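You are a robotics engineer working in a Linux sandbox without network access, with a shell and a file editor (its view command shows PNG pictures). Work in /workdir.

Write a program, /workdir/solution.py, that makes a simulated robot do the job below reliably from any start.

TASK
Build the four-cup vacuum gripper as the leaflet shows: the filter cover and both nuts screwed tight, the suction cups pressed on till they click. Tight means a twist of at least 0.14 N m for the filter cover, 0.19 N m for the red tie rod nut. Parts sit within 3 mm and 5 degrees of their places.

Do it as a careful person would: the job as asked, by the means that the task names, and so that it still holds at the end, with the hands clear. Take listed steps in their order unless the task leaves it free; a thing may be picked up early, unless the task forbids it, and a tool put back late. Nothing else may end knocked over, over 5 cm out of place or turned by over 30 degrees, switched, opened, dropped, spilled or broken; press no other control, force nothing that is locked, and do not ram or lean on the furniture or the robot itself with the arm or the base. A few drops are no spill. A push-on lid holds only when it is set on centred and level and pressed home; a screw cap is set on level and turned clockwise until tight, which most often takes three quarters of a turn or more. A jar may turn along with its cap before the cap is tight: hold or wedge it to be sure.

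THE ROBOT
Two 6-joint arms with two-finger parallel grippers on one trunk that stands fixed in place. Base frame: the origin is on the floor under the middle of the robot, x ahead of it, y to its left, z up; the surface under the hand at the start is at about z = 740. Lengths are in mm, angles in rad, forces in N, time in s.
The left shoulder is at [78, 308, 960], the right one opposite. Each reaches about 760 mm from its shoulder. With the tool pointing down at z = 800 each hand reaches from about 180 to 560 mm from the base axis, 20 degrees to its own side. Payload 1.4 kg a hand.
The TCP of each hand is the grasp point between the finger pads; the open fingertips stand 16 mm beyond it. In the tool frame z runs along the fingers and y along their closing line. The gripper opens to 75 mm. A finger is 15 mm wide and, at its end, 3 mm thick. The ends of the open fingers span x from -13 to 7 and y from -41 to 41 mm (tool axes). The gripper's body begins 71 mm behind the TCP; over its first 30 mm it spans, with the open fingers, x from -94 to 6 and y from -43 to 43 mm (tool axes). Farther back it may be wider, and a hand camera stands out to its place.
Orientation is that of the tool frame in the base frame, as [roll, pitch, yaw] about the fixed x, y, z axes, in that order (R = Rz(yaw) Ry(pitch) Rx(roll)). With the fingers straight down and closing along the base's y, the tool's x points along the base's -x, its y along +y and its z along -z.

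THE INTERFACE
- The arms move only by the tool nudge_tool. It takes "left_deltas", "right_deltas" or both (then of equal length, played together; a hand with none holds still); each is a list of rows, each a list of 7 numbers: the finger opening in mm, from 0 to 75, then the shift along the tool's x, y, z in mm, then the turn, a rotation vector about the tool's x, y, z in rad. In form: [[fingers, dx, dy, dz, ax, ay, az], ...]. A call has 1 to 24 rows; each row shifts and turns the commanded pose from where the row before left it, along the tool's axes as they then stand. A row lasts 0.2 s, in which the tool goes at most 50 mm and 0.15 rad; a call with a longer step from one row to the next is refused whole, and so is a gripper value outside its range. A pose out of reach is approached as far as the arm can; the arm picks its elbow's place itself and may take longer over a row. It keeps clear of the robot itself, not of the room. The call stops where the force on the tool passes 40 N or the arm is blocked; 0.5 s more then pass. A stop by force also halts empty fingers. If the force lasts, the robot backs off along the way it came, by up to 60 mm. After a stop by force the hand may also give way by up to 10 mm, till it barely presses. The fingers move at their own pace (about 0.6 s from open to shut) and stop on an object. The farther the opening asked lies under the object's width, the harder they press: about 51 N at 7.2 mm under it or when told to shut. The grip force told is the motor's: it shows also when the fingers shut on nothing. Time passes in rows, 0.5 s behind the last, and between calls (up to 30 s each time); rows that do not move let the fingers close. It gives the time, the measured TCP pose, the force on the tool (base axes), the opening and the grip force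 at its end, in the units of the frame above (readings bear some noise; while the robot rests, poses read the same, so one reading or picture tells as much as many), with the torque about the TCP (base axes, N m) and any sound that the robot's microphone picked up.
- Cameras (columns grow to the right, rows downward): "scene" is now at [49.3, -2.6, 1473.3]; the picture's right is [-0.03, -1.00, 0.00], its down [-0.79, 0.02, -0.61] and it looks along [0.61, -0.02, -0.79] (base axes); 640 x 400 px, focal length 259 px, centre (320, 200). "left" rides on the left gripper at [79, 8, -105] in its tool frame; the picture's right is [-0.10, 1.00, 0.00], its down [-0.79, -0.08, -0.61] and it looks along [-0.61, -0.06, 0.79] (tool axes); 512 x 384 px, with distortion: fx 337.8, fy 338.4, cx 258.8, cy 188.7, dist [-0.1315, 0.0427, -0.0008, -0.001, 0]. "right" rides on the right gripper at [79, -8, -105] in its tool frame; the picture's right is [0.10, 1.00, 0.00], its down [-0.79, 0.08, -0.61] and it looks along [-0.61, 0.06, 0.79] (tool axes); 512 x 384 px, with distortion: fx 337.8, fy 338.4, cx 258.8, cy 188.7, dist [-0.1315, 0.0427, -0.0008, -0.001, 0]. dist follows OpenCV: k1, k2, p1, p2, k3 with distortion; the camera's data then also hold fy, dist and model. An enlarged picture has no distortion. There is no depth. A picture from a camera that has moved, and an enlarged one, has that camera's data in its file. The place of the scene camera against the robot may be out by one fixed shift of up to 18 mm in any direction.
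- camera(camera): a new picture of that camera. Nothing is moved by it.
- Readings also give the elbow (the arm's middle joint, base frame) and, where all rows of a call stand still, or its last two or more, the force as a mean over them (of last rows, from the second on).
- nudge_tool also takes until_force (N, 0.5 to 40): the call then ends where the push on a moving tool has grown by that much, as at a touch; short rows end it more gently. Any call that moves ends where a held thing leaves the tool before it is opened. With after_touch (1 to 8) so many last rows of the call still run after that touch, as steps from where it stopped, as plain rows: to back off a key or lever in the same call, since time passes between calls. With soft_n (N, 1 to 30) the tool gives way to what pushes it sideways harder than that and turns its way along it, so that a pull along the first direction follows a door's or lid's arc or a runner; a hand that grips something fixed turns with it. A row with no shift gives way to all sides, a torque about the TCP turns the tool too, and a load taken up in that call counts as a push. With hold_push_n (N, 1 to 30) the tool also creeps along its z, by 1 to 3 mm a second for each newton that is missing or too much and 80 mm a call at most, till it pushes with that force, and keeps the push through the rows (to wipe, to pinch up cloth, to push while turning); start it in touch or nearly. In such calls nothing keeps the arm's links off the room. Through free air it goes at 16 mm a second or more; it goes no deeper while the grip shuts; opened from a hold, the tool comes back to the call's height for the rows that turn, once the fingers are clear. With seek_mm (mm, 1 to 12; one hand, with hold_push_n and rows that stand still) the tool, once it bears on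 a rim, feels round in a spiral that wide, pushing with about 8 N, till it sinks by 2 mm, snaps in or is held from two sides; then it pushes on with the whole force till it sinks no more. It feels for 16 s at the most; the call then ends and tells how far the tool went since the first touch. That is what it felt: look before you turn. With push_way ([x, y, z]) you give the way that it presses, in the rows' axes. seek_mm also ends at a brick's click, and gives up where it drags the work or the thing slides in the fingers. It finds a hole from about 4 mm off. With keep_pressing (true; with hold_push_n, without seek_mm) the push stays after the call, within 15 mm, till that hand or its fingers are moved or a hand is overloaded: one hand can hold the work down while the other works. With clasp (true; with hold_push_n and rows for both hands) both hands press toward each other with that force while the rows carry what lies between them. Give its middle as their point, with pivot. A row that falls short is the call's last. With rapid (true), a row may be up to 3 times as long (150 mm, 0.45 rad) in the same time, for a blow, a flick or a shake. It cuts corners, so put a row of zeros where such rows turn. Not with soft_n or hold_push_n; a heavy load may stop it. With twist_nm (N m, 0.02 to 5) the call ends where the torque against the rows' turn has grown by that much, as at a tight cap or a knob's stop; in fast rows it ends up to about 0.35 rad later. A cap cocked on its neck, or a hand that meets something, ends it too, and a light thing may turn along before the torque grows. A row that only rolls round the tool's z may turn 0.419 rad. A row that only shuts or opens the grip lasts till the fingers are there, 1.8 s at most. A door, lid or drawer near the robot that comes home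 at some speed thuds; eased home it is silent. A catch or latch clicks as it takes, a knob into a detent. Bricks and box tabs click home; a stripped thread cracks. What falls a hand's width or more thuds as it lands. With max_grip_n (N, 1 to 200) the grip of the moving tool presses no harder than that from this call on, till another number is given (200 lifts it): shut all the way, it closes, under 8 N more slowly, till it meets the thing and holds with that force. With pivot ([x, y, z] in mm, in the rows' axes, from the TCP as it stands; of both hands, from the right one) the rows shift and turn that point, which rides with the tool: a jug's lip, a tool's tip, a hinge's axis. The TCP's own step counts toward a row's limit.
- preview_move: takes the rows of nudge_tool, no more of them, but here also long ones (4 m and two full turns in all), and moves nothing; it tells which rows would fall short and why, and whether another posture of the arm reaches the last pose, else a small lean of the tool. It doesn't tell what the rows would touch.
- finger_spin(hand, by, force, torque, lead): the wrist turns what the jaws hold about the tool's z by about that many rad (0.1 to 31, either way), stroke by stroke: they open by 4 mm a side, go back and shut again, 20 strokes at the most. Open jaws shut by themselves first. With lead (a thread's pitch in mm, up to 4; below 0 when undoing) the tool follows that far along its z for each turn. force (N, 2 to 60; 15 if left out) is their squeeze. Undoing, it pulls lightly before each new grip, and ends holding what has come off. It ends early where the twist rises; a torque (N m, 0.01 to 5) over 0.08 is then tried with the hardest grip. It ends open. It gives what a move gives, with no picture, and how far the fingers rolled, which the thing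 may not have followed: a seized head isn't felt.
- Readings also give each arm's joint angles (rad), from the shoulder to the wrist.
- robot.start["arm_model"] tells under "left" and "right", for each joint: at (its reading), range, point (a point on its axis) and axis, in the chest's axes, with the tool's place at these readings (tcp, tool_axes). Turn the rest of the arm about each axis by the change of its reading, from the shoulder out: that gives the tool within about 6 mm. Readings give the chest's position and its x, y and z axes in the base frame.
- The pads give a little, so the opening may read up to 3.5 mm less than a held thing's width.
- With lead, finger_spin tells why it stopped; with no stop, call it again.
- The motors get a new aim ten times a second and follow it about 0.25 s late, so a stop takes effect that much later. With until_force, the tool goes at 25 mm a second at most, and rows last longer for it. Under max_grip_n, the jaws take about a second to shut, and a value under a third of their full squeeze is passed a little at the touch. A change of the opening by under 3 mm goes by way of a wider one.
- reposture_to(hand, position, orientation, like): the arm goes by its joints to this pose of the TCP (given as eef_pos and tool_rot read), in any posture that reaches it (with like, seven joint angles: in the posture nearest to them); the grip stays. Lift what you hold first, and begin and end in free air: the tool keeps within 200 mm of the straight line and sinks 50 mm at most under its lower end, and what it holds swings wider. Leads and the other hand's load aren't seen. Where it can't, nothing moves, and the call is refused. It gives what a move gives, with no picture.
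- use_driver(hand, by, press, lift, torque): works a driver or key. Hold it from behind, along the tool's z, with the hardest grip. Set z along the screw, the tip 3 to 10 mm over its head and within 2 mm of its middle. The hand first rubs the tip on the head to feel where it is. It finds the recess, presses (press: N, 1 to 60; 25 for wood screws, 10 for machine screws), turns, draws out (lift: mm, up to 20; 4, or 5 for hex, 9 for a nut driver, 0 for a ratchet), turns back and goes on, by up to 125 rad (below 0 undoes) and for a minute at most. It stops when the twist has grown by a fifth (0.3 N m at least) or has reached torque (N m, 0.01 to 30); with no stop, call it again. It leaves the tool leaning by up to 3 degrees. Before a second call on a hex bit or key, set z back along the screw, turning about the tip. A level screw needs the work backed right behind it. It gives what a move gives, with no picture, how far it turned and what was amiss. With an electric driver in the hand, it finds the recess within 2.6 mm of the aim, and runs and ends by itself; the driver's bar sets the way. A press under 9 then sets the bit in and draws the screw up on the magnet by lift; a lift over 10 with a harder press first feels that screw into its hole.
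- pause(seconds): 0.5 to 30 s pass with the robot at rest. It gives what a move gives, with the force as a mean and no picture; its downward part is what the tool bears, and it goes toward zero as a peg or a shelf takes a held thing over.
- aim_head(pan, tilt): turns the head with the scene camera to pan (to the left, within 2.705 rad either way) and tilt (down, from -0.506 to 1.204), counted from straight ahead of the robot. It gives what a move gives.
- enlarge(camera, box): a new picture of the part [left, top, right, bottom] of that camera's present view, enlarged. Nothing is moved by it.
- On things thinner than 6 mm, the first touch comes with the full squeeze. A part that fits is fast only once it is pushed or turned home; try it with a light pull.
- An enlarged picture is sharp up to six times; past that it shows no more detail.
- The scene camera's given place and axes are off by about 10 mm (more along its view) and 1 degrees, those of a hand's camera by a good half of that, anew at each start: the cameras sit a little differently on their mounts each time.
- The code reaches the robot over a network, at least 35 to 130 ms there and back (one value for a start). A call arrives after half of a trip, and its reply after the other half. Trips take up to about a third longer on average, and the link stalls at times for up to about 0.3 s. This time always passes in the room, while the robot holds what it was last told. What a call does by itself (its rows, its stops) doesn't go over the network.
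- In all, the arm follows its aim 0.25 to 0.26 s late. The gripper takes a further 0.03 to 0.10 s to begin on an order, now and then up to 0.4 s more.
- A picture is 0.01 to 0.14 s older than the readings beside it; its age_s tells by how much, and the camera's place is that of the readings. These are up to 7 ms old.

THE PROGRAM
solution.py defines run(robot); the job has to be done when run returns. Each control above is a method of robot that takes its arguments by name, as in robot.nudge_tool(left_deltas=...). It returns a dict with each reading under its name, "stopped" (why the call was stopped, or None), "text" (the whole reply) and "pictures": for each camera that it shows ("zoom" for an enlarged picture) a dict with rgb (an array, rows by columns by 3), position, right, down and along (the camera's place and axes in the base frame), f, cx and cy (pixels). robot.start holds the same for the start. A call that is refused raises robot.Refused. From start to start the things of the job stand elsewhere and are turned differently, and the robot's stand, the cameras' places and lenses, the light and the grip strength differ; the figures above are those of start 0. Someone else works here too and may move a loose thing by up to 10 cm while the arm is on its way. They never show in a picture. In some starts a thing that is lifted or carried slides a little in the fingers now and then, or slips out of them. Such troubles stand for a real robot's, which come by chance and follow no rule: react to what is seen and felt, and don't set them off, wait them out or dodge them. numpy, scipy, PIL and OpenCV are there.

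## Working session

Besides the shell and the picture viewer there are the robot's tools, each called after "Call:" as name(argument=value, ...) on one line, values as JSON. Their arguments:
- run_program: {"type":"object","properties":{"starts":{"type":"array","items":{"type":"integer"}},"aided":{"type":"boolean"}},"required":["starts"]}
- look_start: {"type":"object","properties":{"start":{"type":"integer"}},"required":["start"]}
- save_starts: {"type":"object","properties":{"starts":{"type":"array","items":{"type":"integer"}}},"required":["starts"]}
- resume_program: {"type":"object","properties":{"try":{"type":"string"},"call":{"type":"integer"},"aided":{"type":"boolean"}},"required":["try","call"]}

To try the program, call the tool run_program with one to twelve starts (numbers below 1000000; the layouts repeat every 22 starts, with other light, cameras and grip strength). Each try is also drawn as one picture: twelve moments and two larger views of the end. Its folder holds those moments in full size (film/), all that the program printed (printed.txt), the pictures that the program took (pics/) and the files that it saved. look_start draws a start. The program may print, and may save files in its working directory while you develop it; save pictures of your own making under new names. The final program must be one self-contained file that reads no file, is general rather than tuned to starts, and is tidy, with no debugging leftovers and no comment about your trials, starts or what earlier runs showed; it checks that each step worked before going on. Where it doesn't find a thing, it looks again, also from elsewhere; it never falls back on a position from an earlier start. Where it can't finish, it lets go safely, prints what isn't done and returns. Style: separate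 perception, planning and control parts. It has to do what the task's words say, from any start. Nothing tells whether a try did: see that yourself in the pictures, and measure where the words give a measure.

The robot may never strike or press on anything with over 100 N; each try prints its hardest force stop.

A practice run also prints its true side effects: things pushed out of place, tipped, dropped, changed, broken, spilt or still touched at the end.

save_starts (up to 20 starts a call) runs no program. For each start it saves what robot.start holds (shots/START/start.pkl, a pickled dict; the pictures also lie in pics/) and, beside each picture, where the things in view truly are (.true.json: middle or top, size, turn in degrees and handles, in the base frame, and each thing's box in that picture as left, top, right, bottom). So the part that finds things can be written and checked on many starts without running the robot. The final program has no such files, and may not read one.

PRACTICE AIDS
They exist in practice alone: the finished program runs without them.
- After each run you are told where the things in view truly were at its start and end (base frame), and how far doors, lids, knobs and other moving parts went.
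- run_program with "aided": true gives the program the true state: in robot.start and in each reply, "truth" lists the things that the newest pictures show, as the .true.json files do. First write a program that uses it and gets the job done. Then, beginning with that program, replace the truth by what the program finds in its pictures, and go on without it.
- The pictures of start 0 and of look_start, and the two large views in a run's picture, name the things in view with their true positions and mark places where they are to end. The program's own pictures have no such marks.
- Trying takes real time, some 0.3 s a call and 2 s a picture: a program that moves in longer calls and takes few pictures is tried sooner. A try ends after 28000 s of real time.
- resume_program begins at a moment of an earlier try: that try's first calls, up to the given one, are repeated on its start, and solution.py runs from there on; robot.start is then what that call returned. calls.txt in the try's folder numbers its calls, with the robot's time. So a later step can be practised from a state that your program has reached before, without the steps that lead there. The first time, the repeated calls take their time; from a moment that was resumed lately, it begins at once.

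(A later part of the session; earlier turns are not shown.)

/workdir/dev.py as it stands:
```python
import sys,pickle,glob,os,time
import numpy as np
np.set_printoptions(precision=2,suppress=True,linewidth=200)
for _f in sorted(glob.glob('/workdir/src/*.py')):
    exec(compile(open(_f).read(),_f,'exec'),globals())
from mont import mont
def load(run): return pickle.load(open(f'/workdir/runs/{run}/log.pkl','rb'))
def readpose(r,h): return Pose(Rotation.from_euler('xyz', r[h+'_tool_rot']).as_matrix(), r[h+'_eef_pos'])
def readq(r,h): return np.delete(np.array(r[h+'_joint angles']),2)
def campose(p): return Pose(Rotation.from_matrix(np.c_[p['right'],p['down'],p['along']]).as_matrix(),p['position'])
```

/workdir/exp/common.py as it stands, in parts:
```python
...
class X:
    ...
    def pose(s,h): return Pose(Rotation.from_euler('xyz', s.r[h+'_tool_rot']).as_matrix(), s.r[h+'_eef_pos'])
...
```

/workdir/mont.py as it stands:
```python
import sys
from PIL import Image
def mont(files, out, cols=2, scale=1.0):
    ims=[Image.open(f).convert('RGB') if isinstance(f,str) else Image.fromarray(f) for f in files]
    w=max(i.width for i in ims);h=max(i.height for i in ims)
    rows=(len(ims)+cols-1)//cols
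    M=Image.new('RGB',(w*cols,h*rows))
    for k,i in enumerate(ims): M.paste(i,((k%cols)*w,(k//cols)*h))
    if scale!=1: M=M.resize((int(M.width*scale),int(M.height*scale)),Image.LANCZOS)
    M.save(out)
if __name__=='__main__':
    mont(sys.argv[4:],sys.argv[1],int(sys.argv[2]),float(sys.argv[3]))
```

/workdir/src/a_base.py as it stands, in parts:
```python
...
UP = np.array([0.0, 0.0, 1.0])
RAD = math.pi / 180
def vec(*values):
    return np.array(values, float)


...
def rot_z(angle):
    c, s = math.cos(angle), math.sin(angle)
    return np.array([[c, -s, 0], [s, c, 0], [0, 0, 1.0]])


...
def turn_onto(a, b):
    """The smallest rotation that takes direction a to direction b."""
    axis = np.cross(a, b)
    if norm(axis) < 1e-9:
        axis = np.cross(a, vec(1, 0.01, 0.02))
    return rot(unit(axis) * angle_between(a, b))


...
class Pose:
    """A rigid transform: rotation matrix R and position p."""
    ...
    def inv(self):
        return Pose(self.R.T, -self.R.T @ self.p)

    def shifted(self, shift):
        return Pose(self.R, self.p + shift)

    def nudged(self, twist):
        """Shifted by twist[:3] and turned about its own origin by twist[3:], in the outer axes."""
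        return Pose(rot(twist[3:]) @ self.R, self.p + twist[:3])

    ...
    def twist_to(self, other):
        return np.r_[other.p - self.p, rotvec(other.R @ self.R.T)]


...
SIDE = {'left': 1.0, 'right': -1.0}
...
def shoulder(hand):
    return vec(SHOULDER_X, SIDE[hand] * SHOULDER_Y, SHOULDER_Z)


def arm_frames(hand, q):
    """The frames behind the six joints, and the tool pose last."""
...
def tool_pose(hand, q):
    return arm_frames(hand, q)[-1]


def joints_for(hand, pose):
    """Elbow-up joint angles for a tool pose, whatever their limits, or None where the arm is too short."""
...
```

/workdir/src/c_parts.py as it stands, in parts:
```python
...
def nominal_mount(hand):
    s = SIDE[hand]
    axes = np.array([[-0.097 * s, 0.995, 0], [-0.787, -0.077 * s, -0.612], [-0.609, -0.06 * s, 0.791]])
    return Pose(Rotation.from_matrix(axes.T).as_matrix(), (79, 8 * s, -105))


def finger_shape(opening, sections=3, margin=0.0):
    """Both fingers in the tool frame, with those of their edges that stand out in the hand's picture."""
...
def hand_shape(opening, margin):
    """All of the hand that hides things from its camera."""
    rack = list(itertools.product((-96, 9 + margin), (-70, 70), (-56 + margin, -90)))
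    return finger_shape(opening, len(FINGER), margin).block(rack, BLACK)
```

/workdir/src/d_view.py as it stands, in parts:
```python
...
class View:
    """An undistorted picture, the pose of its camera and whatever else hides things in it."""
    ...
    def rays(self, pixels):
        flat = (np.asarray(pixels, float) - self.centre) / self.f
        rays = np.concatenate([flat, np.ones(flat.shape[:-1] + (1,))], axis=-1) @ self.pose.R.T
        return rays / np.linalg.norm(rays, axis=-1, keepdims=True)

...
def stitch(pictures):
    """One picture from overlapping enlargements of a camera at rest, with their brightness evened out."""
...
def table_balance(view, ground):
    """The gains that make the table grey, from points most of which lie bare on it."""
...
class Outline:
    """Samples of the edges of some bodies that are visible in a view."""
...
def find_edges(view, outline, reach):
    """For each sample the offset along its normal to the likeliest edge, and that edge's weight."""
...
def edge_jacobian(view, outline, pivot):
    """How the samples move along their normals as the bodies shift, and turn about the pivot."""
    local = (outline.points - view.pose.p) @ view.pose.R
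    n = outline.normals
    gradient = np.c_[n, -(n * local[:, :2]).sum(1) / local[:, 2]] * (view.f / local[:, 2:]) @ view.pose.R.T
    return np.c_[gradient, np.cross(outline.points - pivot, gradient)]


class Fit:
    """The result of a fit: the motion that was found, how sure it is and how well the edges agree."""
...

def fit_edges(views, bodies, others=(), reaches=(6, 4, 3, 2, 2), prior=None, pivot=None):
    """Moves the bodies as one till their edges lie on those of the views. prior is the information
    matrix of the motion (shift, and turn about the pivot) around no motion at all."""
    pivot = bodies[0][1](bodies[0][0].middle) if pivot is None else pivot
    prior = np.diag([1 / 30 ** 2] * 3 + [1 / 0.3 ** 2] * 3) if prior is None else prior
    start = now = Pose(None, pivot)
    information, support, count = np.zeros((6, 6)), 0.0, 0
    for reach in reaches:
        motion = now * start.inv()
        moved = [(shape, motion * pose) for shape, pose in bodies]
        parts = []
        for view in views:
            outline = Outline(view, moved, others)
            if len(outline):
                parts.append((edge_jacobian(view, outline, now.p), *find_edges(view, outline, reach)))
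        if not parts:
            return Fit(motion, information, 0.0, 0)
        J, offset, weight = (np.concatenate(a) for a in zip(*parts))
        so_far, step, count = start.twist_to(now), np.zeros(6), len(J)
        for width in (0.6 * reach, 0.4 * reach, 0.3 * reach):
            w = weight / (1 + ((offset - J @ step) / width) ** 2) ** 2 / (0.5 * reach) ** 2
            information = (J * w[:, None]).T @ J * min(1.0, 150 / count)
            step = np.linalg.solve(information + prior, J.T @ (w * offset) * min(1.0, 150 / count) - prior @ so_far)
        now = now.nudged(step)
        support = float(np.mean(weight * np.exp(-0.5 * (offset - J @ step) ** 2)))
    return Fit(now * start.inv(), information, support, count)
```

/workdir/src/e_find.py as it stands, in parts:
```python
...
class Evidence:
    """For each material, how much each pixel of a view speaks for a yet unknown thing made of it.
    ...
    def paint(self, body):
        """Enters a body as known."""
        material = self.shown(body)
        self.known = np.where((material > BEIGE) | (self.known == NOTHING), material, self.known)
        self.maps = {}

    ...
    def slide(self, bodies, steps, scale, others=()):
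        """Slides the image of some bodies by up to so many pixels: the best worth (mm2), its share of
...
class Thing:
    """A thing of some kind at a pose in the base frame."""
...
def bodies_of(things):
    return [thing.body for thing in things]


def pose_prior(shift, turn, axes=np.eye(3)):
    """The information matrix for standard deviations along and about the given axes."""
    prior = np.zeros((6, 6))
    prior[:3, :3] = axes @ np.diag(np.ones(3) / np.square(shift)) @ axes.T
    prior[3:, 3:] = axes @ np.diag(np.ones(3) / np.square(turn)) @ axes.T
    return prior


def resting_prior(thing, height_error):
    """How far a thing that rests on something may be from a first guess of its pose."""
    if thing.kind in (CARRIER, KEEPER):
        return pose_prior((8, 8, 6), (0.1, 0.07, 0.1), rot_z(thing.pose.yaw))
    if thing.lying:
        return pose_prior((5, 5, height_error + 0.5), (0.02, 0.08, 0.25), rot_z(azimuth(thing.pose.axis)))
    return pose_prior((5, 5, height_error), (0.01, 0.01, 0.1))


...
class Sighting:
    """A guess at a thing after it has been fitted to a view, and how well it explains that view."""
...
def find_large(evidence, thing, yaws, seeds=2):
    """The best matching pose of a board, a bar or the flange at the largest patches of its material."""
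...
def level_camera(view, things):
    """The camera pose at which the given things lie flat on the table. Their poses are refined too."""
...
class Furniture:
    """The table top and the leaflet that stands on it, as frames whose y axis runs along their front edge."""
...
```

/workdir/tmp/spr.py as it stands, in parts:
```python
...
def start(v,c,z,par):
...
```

View /workdir/tmp/b.png

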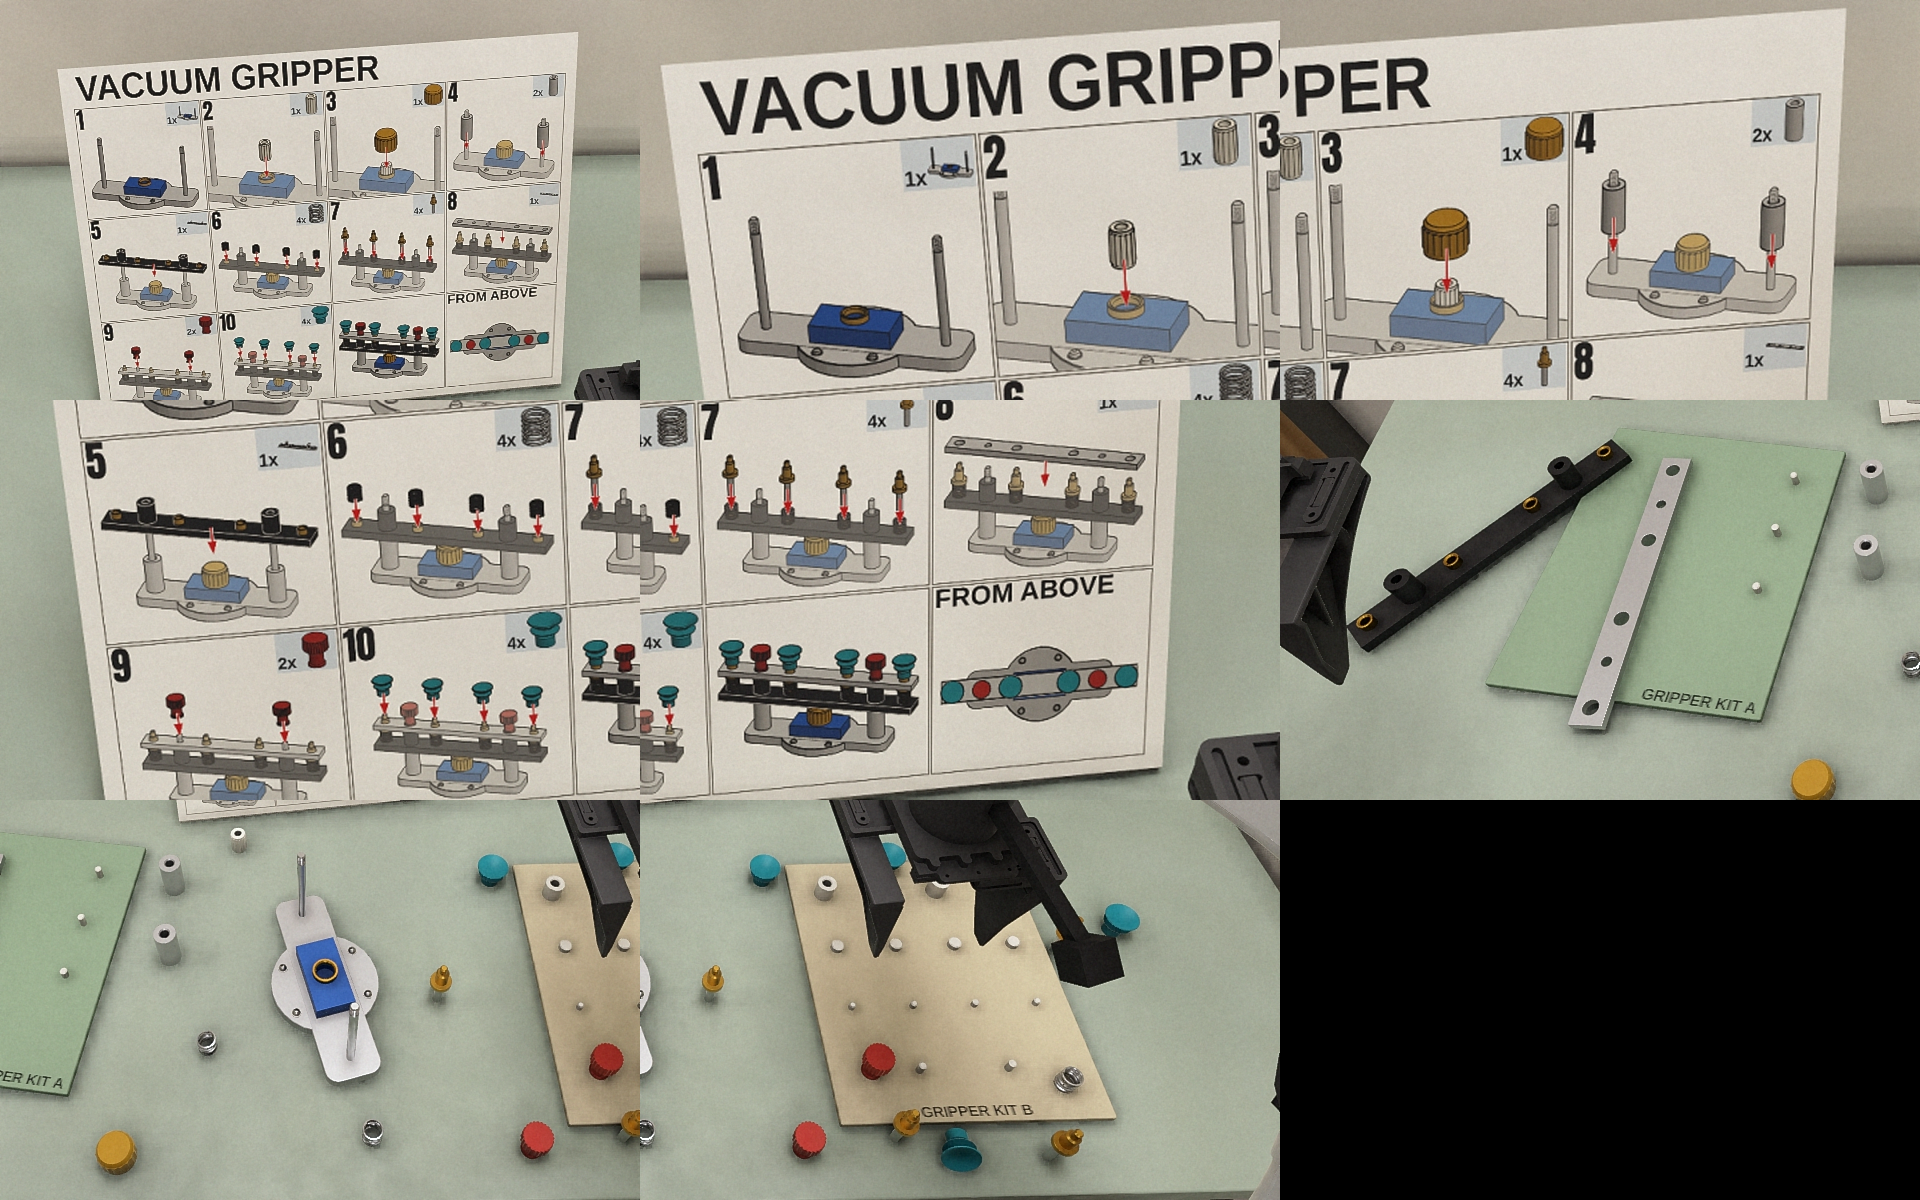

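```bash
cd /workdir && cat tmp/reg.py; cat > tmp/a.py <<'E'
from dev import *
L=load('007_start3')
C=[p for p in L if p['tag']=='cal']
p=C[0]
print({k:v for k,v in p.items() if k not in('rgb','read','truth')}); print(p['rgb'].shape, p['read'])
for p in C[:6]+C[-4:]:
    h=p['cam']; T=readpose(p['read'],h); M=T.inv()*campose(p); print(h,nominal_mount(h).twist_to(M)*[1,1,1,57,57,57], joints_for(h,T)-readq(p['read'],h))
s=pickle.load(open('shots/3/start.pkl','rb')); print({k:v for k,v in s['pictures']['left'].items() if k!='rgb'})
E
./py tmp/a.py; cat runs/007_start3/calls.txt | head -20; cat tmp/o3.txt | head -30
```

```text
from dev import *
# pixel-centre convention: register zooms against the plain picture
L=load('006_start0')
def und(p,K2,size):
    K=np.array([[p['f'],0,p['cx']],[0,p.get('fy',p['f']),p['cy']],[0,0,1]])
    m=cv2.initUndistortRectifyMap(K,np.array(p.get('dist',[0]*5),float),None,K2,size,cv2.CV_32FC1)
    return cv2.remap(p['rgb'],*m,cv2.INTER_CUBIC)
def reg(a,z,blur):
    K2=np.array([[z['f'],0,z['cx']],[0,z['f'],z['cy']],[0,0,1]])
    A=und(a,K2,z['rgb'].shape[1::-1]).mean(2).astype(np.float32); B=cv2.GaussianBlur(z['rgb'].mean(2).astype(np.float32),(0,0),blur)
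    M=np.eye(2,3,dtype=np.float32); msk=cv2.erode((A>0).astype(np.uint8),np.ones((15,15)))
    try: cc,M=cv2.findTransformECC(B,A,M,cv2.MOTION_AFFINE,(3,100,1e-6),msk,3)
    except Exception as e: return
    c=np.array(B.shape[::-1])/2
    print(z['cam'],'zoom %.2f'%(z['f']/a['f']),'cc %.3f'%cc,'scale',M[0,0].round(4),M[1,1].round(4),'shift in zoom px',M[:,:2]@c+M[:,2]-c, 'gain',z['rgb'].mean((0,1))/und(a,K2,z['rgb'].shape[1::-1]).mean((0,1)))
for i in (2,3,6,7): reg(L[0],L[i],2)
for i in (10,12,14,16,24,26,30,40,42,46): reg(L[i-1],L[i],1.5 if L[i]['f']>500 else .3)
{'position': array([ 251.9, -286.7, 1026.4]), 'right': array([-0.22,  0.97, -0.01]), 'down': array([0.77, 0.18, 0.62]), 'along': array([ 0.6 ,  0.13, -0.79]), 'f': 305.9, 'cx': 258.0, 'cy': 187.9, 'age_s': 0.048, 'cam': 'right', 'box': [0, 0, 512, 384], 'tag': 'cal', 'jpg': None}
(384, 512, 3) {'stopped': None, 'time_s': 20.9, 'left_eef_pos': [306.4, 451.4, 1059.6], 'left_tool_rot': [-3.142, 0.541, -2.593], 'left_wrist_force': [0.5, 0.2, 0.5], 'left_ft_torque': [0.0, 0.03, 0.0], 'left_grip_width': 75.1, 'left_finger_force': 0.1, 'left_joint angles': [-0.552, -0.227, 0.0, 1.752, 1.073, 1.569, -0.003], 'left_elbow': [27.0, 279.0, 1217.0], 'right_eef_pos': [330.6, -268.7, 922.6], 'right_tool_rot': [-3.133, 0.007, -3.014], 'right_wrist_force': [-0.6, 0.2, -0.3], 'right_ft_torque': [-0.03, -0.03, 0.0], 'right_grip_width': 74.7, 'right_finger_force': 0.0, 'right_joint angles': [0.12, 0.185, 0.0, 1.85, 1.098, 1.58, -0.007], 'right_elbow': [128.0, -292.2, 1219.2], "right joints allow a turn about the tool's z of": [2.094, -2.094], 'chest position': [0.0, 0.2, 959.9], 'chest axes': [[1.0, 0.0, 0.0], [0.0, 1.0, 0.0], [0.0, 0.0, 1.0]], 'head pan, tilt': [-0.012, 1.0]}
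right [ 0.62 -0.74  0.71  0.01 -0.07  0.01] [ 0.  0. -0.  0. -0.  0.]
right [ 1.01 -0.13  0.63  0.01 -0.05  0.05] [ 0. -0.  0. -0.  0.  0.]
right [ 0.73 -0.74  0.77 -0.03 -0.07 -0.06] [ 0.  0. -0.  0.  0. -0.]
right [ 1.34  0.33 -0.11  0.08  0.06  0.05] [-0. -0.  0. -0. -0.  0.]
right [ 0.5  -0.5   0.72 -0.03 -0.06  0.06] [ 0. -0. -0. -0.  0. -0.]
right [ 1.31 -0.44  0.34 -0.   -0.1  -0.  ] [-0.  0. -0.  0.  0.  0.]
left [-0.43  0.31  0.85 -0.04 -0.06  0.02] [ 0. -0. -0.  0.  0.  0.]
left [-0.84  0.12  0.16 -0.   -0.12  0.04] [ 0. -0. -0.  0.  0.  0.]
left [ 0.09  0.66 -0.06  0.01  0.06  0.01] [-0. -0. -0. -0. -0. -0.]
left [-0.93 -0.63  0.04  0.02 -0.05  0.1 ] [-0.  0.  0. -0. -0.  0.]
{'position': array([ 211.2,  427.9, 1110.9]), 'right': array([0.1 , 1.  , 0.01]), 'down': array([ 0.79, -0.08,  0.61]), 'along': array([ 0.61, -0.05, -0.79]), 'f': 337.8, 'cx': 258.8, 'cy': 188.7, 'fy': 338.4, 'dist': array([-0.13,  0.04, -0.  , -0.  ,  0.  ]), 'model': 'radial', 'age_s': 0.054}
1 1.8 s nudge_tool
2 3.9 s nudge_tool
3 4.9 s aim_head
4 5.0 s camera
5 5.1 s enlarge
6 5.1 s enlarge
7 5.2 s enlarge
8 5.3 s enlarge
9 5.3 s enlarge
10 5.4 s enlarge
11 5.5 s enlarge
12 5.5 s enlarge
13 5.6 s enlarge
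14 5.7 s enlarge
15 5.8 s enlarge
16 9.5 s nudge_tool
17 9.6 s enlarge
18 9.7 s enlarge
19 10.9 s nudge_tool
20 11.0 s enlarge
scene 0.7233060651833814 [ 7.72  4.57 -0.8   0.13 -0.86 -0.06]
boardA [494.74 354.66 740.  ] -1.3043035209541067 0.7370327184200018
boardB [ 496.79 -254.86  740.  ] -0.011708942879659928 0.7332254557216351
22 right [ 0.12  0.18  1.85  1.1   1.58 -0.01] s 0.55 n 782 [-5.2   6.97  0.35] [-1.25 -5.55  2.87]
23 right [-0.13  0.03  1.93  1.18  1.57 -1.31] s 0.74 n 660 [-0.06  8.11  4.16] [ 5.32 -1.66  2.58]
24 right [0.96 0.6  1.17 1.37 1.57 0.8 ] s 0.57 n 960 [-0.38 17.92 -0.32] [-5.56 -3.46  1.45]
25 right [ 0.6   0.16  1.89  0.81  1.13 -0.95] s 0.72 n 777 [-16.9   14.11   2.58] [ 4.22 -2.34  0.47]
26 right [ 0.01  0.12  2.06  0.95  1.56 -0.  ] s 0.74 n 709 [-7.08  7.54  3.28] [-0.35 -5.43  2.47]
27 right [ 0.88 -0.2   2.23  0.53  1.59  0.04] s 0.59 n 1374 [-7.52 24.77 -3.36] [-0.88 -7.29  2.6 ]
28 right [ 0.68  0.64  1.21  1.29  1.58 -1.2 ] s 0.52 n 789 [-11.88   5.18   1.88] [ 3.29 -3.42  2.33]
29 right [ 0.19  0.44  1.61  1.09  1.   -1.57] s 0.50 n 1174 [-2.32  4.47  0.87] [ 2.54 -1.54  0.32]
30 right [ 0.63  0.5   1.54  1.1   1.57 -0.3 ] s 0.81 n 507 [-13.65  17.51   6.18] [ 1.34 -5.36  2.71]
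31 right [ 0.93  0.26  1.75  0.5   1.49 -0.11] s 0.52 n 973 [-4.82 25.52 -0.54] [ 0.55 -8.43  2.  ]
32 right [0.3  0.17 1.92 1.05 1.57 0.87] s 0.62 n 869 [-3.87 14.72  2.28] [-4.28 -4.32  2.38]
33 right [0.67 0.15 1.84 1.15 1.57 0.01] s 0.73 n 752 [-11.56  20.93   5.35] [-0.24 -5.66  2.85]
34 right [0.5  0.95 0.78 1.42 1.57 1.12] s 0.47 n 1204 [-0.23 14.99 -1.96] [-8.58 -5.73 -0.  ]
35 right [0.07 0.55 1.46 1.12 1.57 0.01] s 0.67 n 728 [-5.34  8.34  4.14] [-0.08 -5.85  2.82]
36 right [ 0.67  0.12  1.83  1.19  1.57 -0.27] s 0.79 n 665 [-14.03  20.33   5.28] [ 1.32 -5.45  2.75]
37 right [ 0.91  0.69  1.18  1.27  1.57 -0.01] s 0.75 n 652 [-15.36  27.26   5.41] [ 0.11 -5.17  2.59]
38 right [0.56 0.52 1.48 1.15 1.57 0.  ] s 0.69 n 963 [-10.53  18.46   4.06] [-0.49 -5.02  2.79]
39 right [0.05 0.31 1.8  1.03 1.57 0.  ] s 0.53 n 902 [-5.62  1.96  1.58] [-2.02 -5.42  2.55]
40 right [-0.09  0.07  1.88  1.18  1.57  0.  ] s 0.78 n 754 [-6.66  5.63  3.  ] [-0.26 -5.76  2.52]
41 right [ 0.55  0.86  0.84  1.44  1.56 -0.01] s 0.53 n 1260 [-8.91 15.18  2.07] [-1.64 -5.31  1.96]
42 right [ 0.13 -0.01  2.1   1.05  1.57  0.94] s 0.82 n 625 [-4.53 10.69  1.65] [-4.85 -4.01  2.6 ]
43 right [0.94 0.5  1.42 1.22 1.57 0.  ] s 0.74 n 585 [-15.78  27.02   4.75] [ 0.17 -5.25  2.81]
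44 right [-0.16  0.39  1.51  1.23  1.58  0.01] s 0.75 n 668 [-5.84  0.55  5.16] [-0.66 -5.9   2.67]
45 right [-0.27  0.65  1.37  1.24  0.83 -1.73] s 0.69 n 1533 [ 0.22 11.56 -1.51] [ 3.45  1.27 -1.43]
46 right [0.38 0.05 2.02 1.06 1.56 0.34] s 0.78 n 557 [-6.09 16.27  3.06] [-2.08 -5.49  2.81]
47 right [0.11 0.13 2.05 0.96 1.57 0.01] s 0.53 n 769 [-5.82  5.82  0.25] [-1.81 -5.23  2.48]
48 right [ 0.54  0.42  1.43  1.28  1.57 -0.78] s 0.76 n 717 [-15.48  14.75   4.58] [ 3.86 -3.61  2.87]
```

```bash
cd /workdir && cat > src/f_calibrate.py <<'E'


# ======================================================================================
# Perception: where the hands and their cameras truly are
# ======================================================================================

class ArmModel:
    """Takes the joint readings of an arm to the true poses of its tool and its camera. It learns the
    joints' zero errors, their sag under weight, the place of the arm and the seat of the camera."""

    ZEROS, PLACE, SAG, SEAT = slice(0, 6), slice(6, 12), slice(12, 16), slice(16, 22)
    USUAL = np.r_[np.zeros(12), 0.0, 0.02, 0.14, 0.1, np.zeros(6)]
    SPREAD = np.r_[0.02, 0.03, 0.03, 0.05, 0.04, 0.05, [15] * 3, [0.02] * 3, 0.03, 0.04, 0.06, 0.06, [4] * 3, [0.008] * 3]
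    ROUGHNESS = vec(0.6, 0.6, 0.6, 0.003, 0.003, 0.003)
    GAZE = Pose(None, (0, 0, 230))

    def __init__(self, hand):
        self.hand, self.sightings = hand, []
        self.seat_seen, self.seat_weight = nominal_mount(hand), np.zeros((6, 6))
        self.adopt(self.USUAL)

    def adopt(self, values):
        self.values = values
        self.place = Pose(None, shoulder(self.hand)).nudged(values[self.PLACE]) * Pose(None, -shoulder(self.hand))
        self.mount = nominal_mount(self.hand).nudged(values[self.SEAT])

    def bend(self, q):
        """How far the joints truly stand from their readings."""
        frames = arm_frames(self.hand, q)
        weight_at = frames[-1]((-40, 0, -90))
        axes = [frames[1].R[:, 1]] * 3 + [SIDE[self.hand] * frames[4].R[:, 0]]
        levers = [axis[1] * (weight_at - frame.p)[0] - axis[0] * (weight_at - frame.p)[1]
                  for axis, frame in zip(axes, frames[1:5])]
        return self.values[self.ZEROS] + np.r_[0, self.values[self.SAG] * levers / 1000, 0]

    def tool(self, q):
        return self.place * tool_pose(self.hand, q + self.bend(q))

    def camera(self, q):
        return self.tool(q) * self.mount

    def joints(self, pose, rough=False):
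        """The readings at which the tool has this pose, or None. The rough answer leaves out the sag."""
        true = joints_for(self.hand, self.place.inv() * pose)
        if true is None:
            return None
        q = true - self.values[self.ZEROS]
        return q if rough else true - self.bend(true - self.bend(q))

    def learn_seat(self, mount, information):
        self.seat_seen, self.seat_weight = mount, np.linalg.cholesky(information + 1e-9 * np.eye(6)).T
        self.refit()

    def learn(self, q, camera, information):
        """Enters a camera pose that was measured at these readings, with its information about the gaze point."""
        spread = np.linalg.inv(information + 1e-6 * np.eye(6)) + np.diag(self.ROUGHNESS ** 2)
        self.sightings.append((q, camera * self.GAZE, np.linalg.cholesky(np.linalg.inv(spread)).T))
        self.refit()

    def misfits(self):
        return [weight @ (self.camera(q) * self.GAZE).twist_to(seen) for q, seen, weight in self.sightings]

    def refit(self):
        def residuals(x):
            self.adopt(self.USUAL + x * self.SPREAD)
            softened = [m / (1 + m @ m / 25) ** 0.25 for m in self.misfits()]
            return np.concatenate([x, self.seat_weight @ self.mount.twist_to(self.seat_seen)] + softened)

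        residuals(least_squares(residuals, (self.values - self.USUAL) / self.SPREAD, method='lm', ftol=1e-4).x)


def camera_shifted(view, shift):
    """The pose of a camera that has been turned so that its picture moves by so many pixels."""
    return Pose(turn_onto(view.rays(view.centre + shift), view.rays(view.centre)) @ view.pose.R, view.pose.p)


def locate_camera(view, landmarks, others, lost):
    """The fit that puts the camera of a view right among known bodies. If it is lost, it first
    slides and turns their image over the picture."""
    if lost:
        evidence, start, tries = Evidence(view, 4), view.pose, []
        for roll in np.arange(-6, 6.1, 1.5) * RAD:
            evidence.view.pose = start * Pose(rot_z(roll))
            worth, _, shift = evidence.slide(landmarks, 20, 0.3)
            tries.append((worth, camera_shifted(evidence.view, shift)))
        view.pose = max(tries, key=lambda t: t[0])[1]
    for reaches in ((16, 12, 10, 8, 6, 5) if lost else (8, 6, 4), (4, 3, 2, 2)):
        gaze = view.pose * ArmModel.GAZE
        fit = fit_edges([view], landmarks, others, reaches, pose_prior(12, 0.05), gaze.p)
        view.pose = fit.motion.inv() * view.pose
    return fit


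def locate_fingers(shots, mount):
    """The seat of a hand's camera from (picture, opening) pairs in which the fingers stand out against
    the table: its pose in the tool frame, the information about it, and the share of edges that agree."""
    views = [(View(picture, mount), [(finger_shape(opening), Pose())]) for picture, opening in shots]
    evidence = Evidence(views[0][0], 1)
    shift = evidence.slide(views[0][1], 30, 1.0)[2]
    seat = mount.shifted(140 * (evidence.view.rays(evidence.view.centre) - evidence.view.rays(evidence.view.centre + shift)))
    prior = pose_prior(4, 0.008)
    for reach in (10, 8, 6, 4, 3, 2, 2, 2):
        rows = []
        for view, fingers in views:
            view.pose = seat
            outline = Outline(view, fingers)
            rows.append((-edge_jacobian(view, outline, seat.p), *find_edges(view, outline, reach)))
        step, information, support = solve_edges(rows, reach, prior, mount.twist_to(seat))
        seat = seat.nudged(step)
    return seat, information, support
E
python3 - <<'E'
import re
s=open('/workdir/src/d_view.py').read()
a=s.index("def fit_edges(")
new='''def solve_edges(rows, reach, prior, so_far):
    """One robust step toward the edges found, from (Jacobian, offset, weight) of each view: the step,
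    its information and the share of the edges that agree with it."""
    J, offset, weight = (np.concatenate(a) for a in zip(*rows))
    step = np.zeros(6)
    for width in (0.6 * reach, 0.4 * reach, 0.3 * reach):
        w = weight / (1 + ((offset - J @ step) / width) ** 2) ** 2 / (0.5 * reach) ** 2 * min(1.0, 150 / len(J))
        information = (J * w[:, None]).T @ J
        step = np.linalg.solve(information + prior, J.T @ (w * offset) - prior @ so_far)
    return step, information, float(np.mean(weight * np.exp(-0.5 * (offset - J @ step) ** 2)))


def fit_edges(views, bodies, others=(), reaches=(6, 4, 3, 2, 2), prior=None, pivot=None):
    """Moves the bodies as one till their edges lie on those of the views. prior is the information
    matrix of the motion (shift, and turn about the pivot) around no motion at all."""
    pivot = bodies[0][1](bodies[0][0].middle) if pivot is None else pivot
    prior = pose_prior(30, 0.3) if prior is None else prior
    start = now = Pose(None, pivot)
    information, support, rows = np.zeros((6, 6)), 0.0, []
    for reach in reaches:
        motion = now * start.inv()
        moved = [(shape, motion * pose) for shape, pose in bodies]
        outlines = [(view, Outline(view, moved, others)) for view in views]
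        rows = [(edge_jacobian(view, outline, now.p), *find_edges(view, outline, reach))
                for view, outline in outlines if len(outline)]
        if not rows:
            return Fit(motion, information, 0.0, 0)
        step, information, support = solve_edges(rows, reach, prior, start.twist_to(now))
        now = now.nudged(step)
    return Fit(now * start.inv(), information, support, sum(len(row[1]) for row in rows))
'''
e=open('/workdir/src/e_find.py').read()
i=e.index("def pose_prior("); j=e.index("def resting_prior(")
pp=e[i:j]
open('/workdir/src/e_find.py','w').write(e[:i]+e[j:])
open('/workdir/src/d_view.py','w').write(s[:a]+pp+new)
E
cat > tmp/cal2.py <<'E'
from dev import *
def survey(L):
    S=[p for p in L if p['tag']=='survey']; pic=stitch(S)
    v=View(pic,campose(S[0])); G=np.array([(x,y,740) for x in range(280,700,15) for y in range(-600,700,15)],float)
    v=View(pic,v.pose,table_balance(v,G))
    fur=Furniture(v); ev=Evidence(v,4,[],fur)
    boards=[find_large(ev,Thing(k,Pose(None,740*UP)),np.arange(-48,49,6)*RAD,1) for k in BOARDS]
    fl=find_large(ev,Thing(FLANGE,Pose(None,740*UP)),np.arange(0,180,6)*RAD,1)
    for k in range(2): v.pose=level_camera(v,boards+[fl])
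    fur=Furniture(v); known=bodies_of(boards+[fl]); ev=Evidence(v,4,known,fur); bars=[]
    for k in (CARRIER,KEEPER):
        t=find_large(ev,Thing(k,Pose(None,746*UP)),np.arange(0,180,6)*RAD); s=Sighting(t,ev,known,1,(10,8,6,4,3,2,2)); known.append(s.thing.body); ev.paint(s.thing.body); bars.append(s.thing)
    return boards,fl,bars,G
if __name__=='__main__':
  for run in sys.argv[1:]:
    L=load(run); boards,fl,bars,G=survey(L)
    for h in SIDE:
        m=ArmModel(h); t0=time.time()
        C=[p for p in L if p['tag']=='cal' and p['cam']==h]
        seat,info,sup=locate_fingers([(p,p['read'][h+'_grip_width']) for p in C[:2]+[p for p in L if p['tag']=='self' and p['cam']==h and p['read'][h+'_grip_width']<30][-1:]],m.mount)
        print(run,h,'seat',nominal_mount(h).twist_to(seat)*[1,1,1,57,57,57],np.sqrt(np.diag(np.linalg.inv(info)))*[1,1,1,57,57,57],'%.2f'%sup,time.time()-t0)
        m.learn_seat(seat,info); bal=None
        for i,p in enumerate(C):
            q=joints_for(h,readpose(p['read'],h)); P0=m.camera(q)
            v=View(p,P0,screens=[(hand_shape(75,2),m.mount.inv())])
            if bal is None: bal=table_balance(v,G)
            v=View(p,P0,bal,v.screens); t0=time.time()
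            f=locate_camera(v,bodies_of(boards+[fl]),bodies_of(bars),len(m.sightings)<5); t1=time.time()
            if i<14 or f.support<.6: print(i,'s %.2f n %d'%(f.support,f.count),(P0*m.GAZE).twist_to(v.pose*m.GAZE)*[1,1,1,57,57,57],np.sqrt(np.diag(np.linalg.inv(f.information+1e-9*np.eye(6))))*[1,1,1,57,57,57],'%.1f'%(t1-t0))
            if f.support>.62: m.learn(q,v.pose,f.information)
        print(time.time()-t1,m.values[:6]*57.3,m.values[6:12]*[1,1,1,57,57,57],m.values[12:16],m.values[16:]*[1,1,1,57,57,57])
        E=np.array([(m.camera(q)*m.GAZE).twist_to(s) for q,s,w in m.sightings]); print(len(E),'rms',np.sqrt((E**2).mean(0))*[1,1,1,57,57,57])
E
./py tmp/cal2.py 007_start3 > tmp/o3.txt & ./py tmp/cal2.py 007_start5 007_start7 > tmp/o5.txt; wait; cat tmp/o3.txt; grep -v '^[0-9]* s ' tmp/o5.txt
```

```text
007_start3 left seat [ 4.82  2.64  8.22 -0.35  0.31  0.15] [0.88 1.17 1.05 0.33 0.61 0.36] 0.47 0.2022864818572998
0 s 0.59 n 302 [-15.47  -5.     4.36   0.32   1.94   2.68] [0.71 0.67 1.45 0.16 0.53 0.19] 0.3
1 s 0.77 n 638 [-19.3  -10.98  11.05  -1.84   1.61   2.78] [0.68 0.43 1.49 0.26 0.32 0.1 ] 0.4
2 s 0.70 n 558 [ 5.17  5.01 -1.88  0.14 -0.33 -0.46] [0.72 0.27 1.13 0.14 0.34 0.14] 0.4
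3 s 0.77 n 362 [-1.93  3.3   6.18 -0.17  0.87 -0.29] [0.47 0.53 1.14 0.36 0.37 0.09] 0.3
4 s 0.73 n 462 [-0.68  1.55 -0.7   0.54 -0.48  0.17] [1.22 0.66 2.01 0.35 0.3  0.24] 0.5
5 s 0.73 n 656 [ 3.23  3.05 -3.43  0.1  -0.32 -0.08] [0.4  0.75 2.19 0.24 0.43 0.12] 0.4
6 s 0.71 n 704 [ 1.79  0.37 -0.8  -0.15 -0.07 -0.15] [0.93 0.38 1.   0.15 0.36 0.14] 0.1
7 s 0.68 n 590 [-3.6   1.4   1.09  0.55 -1.03  0.18] [0.75 0.52 1.11 0.3  0.23 0.17] 0.1
8 s 0.73 n 577 [-0.78 -4.16 -2.58 -0.37  0.2   0.03] [0.9  0.69 2.29 0.26 0.47 0.09] 0.1
9 s 0.72 n 260 [-2.06  3.35  6.13 -1.25  1.48  0.62] [0.42 0.66 0.62 0.2  0.18 0.16] 0.0
10 s 0.71 n 362 [ 2.59 -1.2  -1.6  -0.05  0.12 -0.15] [0.39 0.58 1.39 0.18 0.3  0.1 ] 0.1
11 s 0.72 n 491 [ 2.2  -0.36 -0.12 -0.1   0.4  -0.07] [0.43 0.36 1.35 0.22 0.36 0.07] 0.1
12 s 0.75 n 439 [-0.73 -0.24 -3.14  0.2  -0.54  0.12] [1.2  0.89 2.17 0.34 0.48 0.24] 0.1
13 s 0.67 n 242 [ 1.37  2.76 -5.57 -1.03 -0.01 -0.25] [0.46 1.32 1.04 0.35 0.25 0.18] 0.0
18 s 0.53 n 268 [ 0.26  1.74 -1.49 -0.56  0.38 -0.07] [0.42 0.97 0.79 0.37 0.25 0.16] 0.0
26 s 0.59 n 324 [-0.05 -0.13 -1.51 -0.1   0.24  0.29] [0.79 0.9  1.88 0.13 0.25 0.16] 0.1
0.3891270160675049 [-0.34  1.57  0.94  0.33 -2.51  1.8 ] [-10.02  -2.39  15.74   0.37  -0.92   0.34] [-0.   -0.01  0.19  0.21] [ 4.9   2.33  9.2  -0.48 -0.81  0.12]
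32 rms [2.36 1.97 3.34 0.64 0.73 0.45]
007_start3 right seat [-5.05  6.88  7.29 -0.56 -0.23 -0.07] [0.28 0.44 0.35 0.13 0.2  0.15] 0.92 0.2328338623046875
0 s 0.77 n 800 [-6.11 -6.73 11.66  0.38 -5.39 -2.52] [0.36 0.48 0.75 0.13 0.23 0.1 ] 0.5
1 s 0.74 n 439 [ 1.43 -4.87 -1.09 -0.05 -0.74  0.03] [0.7  0.65 1.68 0.26 0.37 0.16] 0.4
2 s 0.77 n 514 [-0.91  3.58 -4.12  0.19 -0.4   0.18] [0.69 0.92 0.82 0.14 0.23 0.14] 0.4
3 s 0.70 n 427 [ 0.91 -2.15  1.12 -0.17 -0.42 -0.58] [1.37 0.89 1.74 0.24 0.24 0.24] 0.4
4 s 0.80 n 607 [-1.58  0.74  1.76  0.    0.43 -0.06] [0.4  0.47 0.7  0.12 0.19 0.12] 0.4
5 s 0.74 n 598 [-0.24  1.85 -0.44  0.53 -0.63 -0.05] [1.92 1.41 1.66 0.24 0.3  0.33] 0.1
6 s 0.72 n 505 [-0.01  0.43 -0.31 -0.43 -0.34 -0.34] [0.67 0.54 1.52 0.25 0.27 0.19] 0.1
7 s 0.72 n 610 [-0.1   0.45 -0.28 -0.08 -0.05 -0.27] [0.46 0.52 0.69 0.16 0.16 0.13] 0.1
8 s 0.76 n 496 [ 0.83 -0.75 -0.12  0.14  0.01 -0.2 ] [0.79 0.38 1.58 0.2  0.57 0.1 ] 0.1
9 s 0.77 n 378 [-0.15 -0.14  0.08 -0.06 -0.16 -0.15] [0.91 0.94 0.91 0.24 0.19 0.2 ] 0.1
10 s 0.76 n 538 [-0.33  0.38  0.29 -0.21  0.16  0.13] [0.37 0.44 0.96 0.14 0.3  0.1 ] 0.1
11 s 0.75 n 549 [ 1.32 -0.22  1.03  0.2   0.45 -0.26] [0.5  0.75 1.64 0.18 0.33 0.14] 0.1
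12 s 0.30 n 955 [-1.   -1.7  -2.21  0.21 -2.41  0.52] [0.67 0.59 0.71 0.28 0.45 0.27] 0.1
13 s 0.70 n 582 [-1.41 -0.79  1.   -0.32 -0.33 -0.25] [0.46 0.29 0.37 0.13 0.19 0.1 ] 0.1
0.5330862998962402 [-0.05  0.42 -0.4  -5.41  0.41  2.57] [-42.12  -7.67   5.14  -0.06  -0.29  -0.05] [ 0.01 -0.    0.07  0.14] [-5.22  6.81  7.01 -0.59 -0.09 -0.08]
35 rms [0.86 1.2  0.92 0.22 0.37 0.22]
007_start5 left seat [ 4.25 -1.21  3.37 -0.31 -0.14  0.3 ] [0.35 0.48 0.42 0.13 0.23 0.16] 0.92 0.20569467544555664
0.344041109085083 [-0.25  1.32  0.43 -1.73  0.39 -3.1 ] [ 9.21  7.01  9.32  0.14 -0.66  0.24] [-0.01  0.02  0.08  0.11] [ 3.96 -1.63  3.15 -0.45  0.04  0.2 ]
28 rms [4.94 3.73 5.08 1.53 1.13 2.23]
007_start5 right seat [ 4.05  2.01  3.23 -0.33 -0.16  0.08] [0.34 0.47 0.41 0.13 0.23 0.16] 0.92 0.23618674278259277
0.42978906631469727 [0.22 0.38 0.97 2.03 0.69 1.66] [29.03  9.68  1.36 -0.11 -0.89  0.22] [ 0.01 -0.01  0.12  0.09] [ 3.74  1.94  2.98 -0.33  0.04  0.03]
36 rms [0.98 1.01 1.17 0.26 0.58 0.17]
007_start7 left seat [ 2.93  2.78  3.47  0.03  0.26 -0.14] [1.56 2.59 1.82 0.72 0.89 0.71] 0.40 0.23944687843322754
0.3753502368927002 [-0.25  0.08 -0.    0.79 -1.39  0.64] [-14.88  10.26   4.93   0.27  -0.11   0.24] [ 0.01 -0.    0.12  0.16] [ 1.25  4.59  1.85  0.59 -0.44  0.29]
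31 rms [1.01 1.78 1.35 0.37 0.31 0.23]
007_start7 right seat [ 2.27  7.21  5.14 -0.02 -0.18  0.29] [0.33 0.46 0.4  0.13 0.22 0.16] 0.92 0.2317671775817871
0.40511417388916016 [ 0.11  1.52 -0.17 -0.33  0.63  2.12] [-19.24   7.48   3.74  -0.05  -1.26   0.11] [-0.    0.01  0.06  0.17] [ 2.21  7.21  4.44 -0.01  0.02  0.28]
36 rms [0.73 0.99 1.44 0.43 0.5  0.23]
```

```bash
cd /workdir && head -32 tmp/o5.txt; cat > tmp/a.py <<'E'
from dev import *
ims=[]
for run in ('007_start3','007_start7'):
    L=load(run); h='left'
    C=[p for p in L if p['tag']=='cal' and p['cam']==h]
    S=C[:2]+[p for p in L if p['tag']=='self' and p['cam']==h and p['read'][h+'_grip_width']<30][-1:]
    print([p['read'][h+'_grip_width'] for p in S]); ims+=[p['rgb'] for p in S]
mont(ims,'tmp/a.png',3)
E
./py tmp/a.py
```

```text
007_start5 left seat [ 4.25 -1.21  3.37 -0.31 -0.14  0.3 ] [0.35 0.48 0.42 0.13 0.23 0.16] 0.92 0.20569467544555664
0 s 0.57 n 571 [ 7.89 10.12  4.72  2.18 -1.34 -1.37] [1.09 1.35 1.65 0.13 0.38 0.11] 0.4
1 s 0.65 n 643 [13.71 12.37  7.42  2.19 -1.61 -1.58] [1.54 0.67 0.75 0.11 0.28 0.17] 0.4
2 s 0.64 n 460 [ 1.25  3.   -1.37  0.07  0.29 -0.19] [1.01 0.43 1.67 0.24 0.51 0.13] 0.4
3 s 0.29 n 68 [-6.86 21.77 11.45  4.   -1.35  4.11] [27619.9  24885.06 24856.07  8874.66  7559.15  5140.85] 0.2
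4 s 0.63 n 667 [-0.1  -1.85  1.15  0.3  -0.01 -0.53] [0.51 0.31 0.64 0.18 0.41 0.12] 0.5
5 s 0.68 n 111 [ 23.15  16.49  25.1    6.12  -5.05 -11.71] [24464.63  5926.93 30937.57  2403.81  9852.11   102.54] 0.2
6 s 0.63 n 348 [-6.26 -2.82 -3.59 -0.92  1.58  0.12] [0.59 0.31 0.61 0.12 0.25 0.08] 0.4
7 s 0.66 n 355 [-1.14 -0.82 -0.89 -0.05  0.1   0.08] [0.62 0.31 0.63 0.07 0.3  0.08] 0.1
8 s 0.53 n 275 [  2.06   4.78 -10.14  -2.69   0.14  -0.36] [1.04 1.75 1.78 0.68 0.4  0.2 ] 0.0
9 s 0.65 n 649 [-0.71 -0.64 -0.03 -0.16  0.42  0.03] [1.33 0.71 0.6  0.15 0.33 0.18] 0.1
10 s 0.70 n 718 [-0.03  0.34 -0.67  0.38  0.63  0.29] [0.5  0.47 0.65 0.23 0.3  0.21] 0.1
11 s 0.74 n 801 [ 1.96  0.36 -0.53  0.24 -0.17  0.01] [0.84 0.49 0.59 0.14 0.24 0.15] 0.1
12 s 0.70 n 555 [-0.12 -1.47  1.49  0.36 -0.33  0.02] [0.34 0.47 0.95 0.19 0.25 0.24] 0.1
13 s 0.72 n 860 [ 0.45  2.19  0.72  0.28 -0.15  0.08] [0.79 0.62 0.56 0.16 0.29 0.14] 0.1
15 s 0.58 n 327 [-0.12 -2.96 -4.38 -0.16  0.27 -0.11] [0.85 0.58 1.11 0.18 0.45 0.13] 0.1
18 s 0.58 n 316 [ 0.58 -0.12  0.49 -0.15  0.25 -0.31] [0.33 0.67 0.59 0.26 0.22 0.14] 0.1
27 s 0.44 n 204 [ 0.63 -0.9  -1.87 -0.7   0.84 -0.52] [1.   0.92 1.05 0.46 0.39 0.25] 0.0
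29 s 0.51 n 102 [ 1.03  0.22 -2.41  0.03  0.31 -0.2 ] [6.92 5.32 8.51 3.43 2.92 1.14] 0.1
0.344041109085083 [-0.25  1.32  0.43 -1.73  0.39 -3.1 ] [ 9.21  7.01  9.32  0.14 -0.66  0.24] [-0.01  0.02  0.08  0.11] [ 3.96 -1.63  3.15 -0.45  0.04  0.2 ]
28 rms [4.94 3.73 5.08 1.53 1.13 2.23]
007_start5 right seat [ 4.05  2.01  3.23 -0.33 -0.16  0.08] [0.34 0.47 0.41 0.13 0.23 0.16] 0.92 0.23618674278259277
0 s 0.68 n 440 [13.07  0.37 -2.   -1.48 -1.01 -0.94] [0.6  0.44 0.87 0.21 0.35 0.1 ] 0.6
1 s 0.75 n 596 [ 1.92  6.83  1.53 -0.18  2.66 -0.07] [0.69 0.31 0.5  0.09 0.32 0.07] 0.6
2 s 0.78 n 488 [-1.01  2.06  1.58  0.58 -0.06  0.07] [0.88 0.72 0.49 0.33 0.43 0.18] 0.5
3 s 0.75 n 663 [ 1.85  0.29  2.43 -0.05  1.14 -0.09] [0.42 0.36 0.49 0.09 0.22 0.07] 0.5
4 s 0.66 n 577 [ 3.79  0.94  2.87 -0.32  0.46  0.58] [0.88 1.08 0.95 0.31 0.37 0.23] 0.4
5 s 0.74 n 608 [ 3.18  1.75  2.64  0.44 -0.21 -0.03] [0.8  0.66 0.9  0.15 0.31 0.16] 0.1
6 s 0.81 n 570 [ 0.74  0.76 -0.57 -0.18 -0.14  0.08] [0.68 0.42 0.8  0.22 0.33 0.11] 0.1
7 s 0.78 n 592 [ 0.76 -0.18 -1.83 -0.02  0.77  0.16] [0.75 0.41 0.96 0.24 0.25 0.14] 0.1
8 s 0.77 n 457 [ 1.78  0.92 -0.46  0.08  0.92  0.08] [0.41 0.47 0.5  0.23 0.21 0.12] 0.1
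9 s 0.74 n 837 [ 1.56 -1.49 -0.68  0.09  0.12 -0.09] [0.75 0.64 0.68 0.1  0.26 0.14] 0.1
[75.1, 75.1, 20.0]
[74.9, 74.9, 19.8]
```

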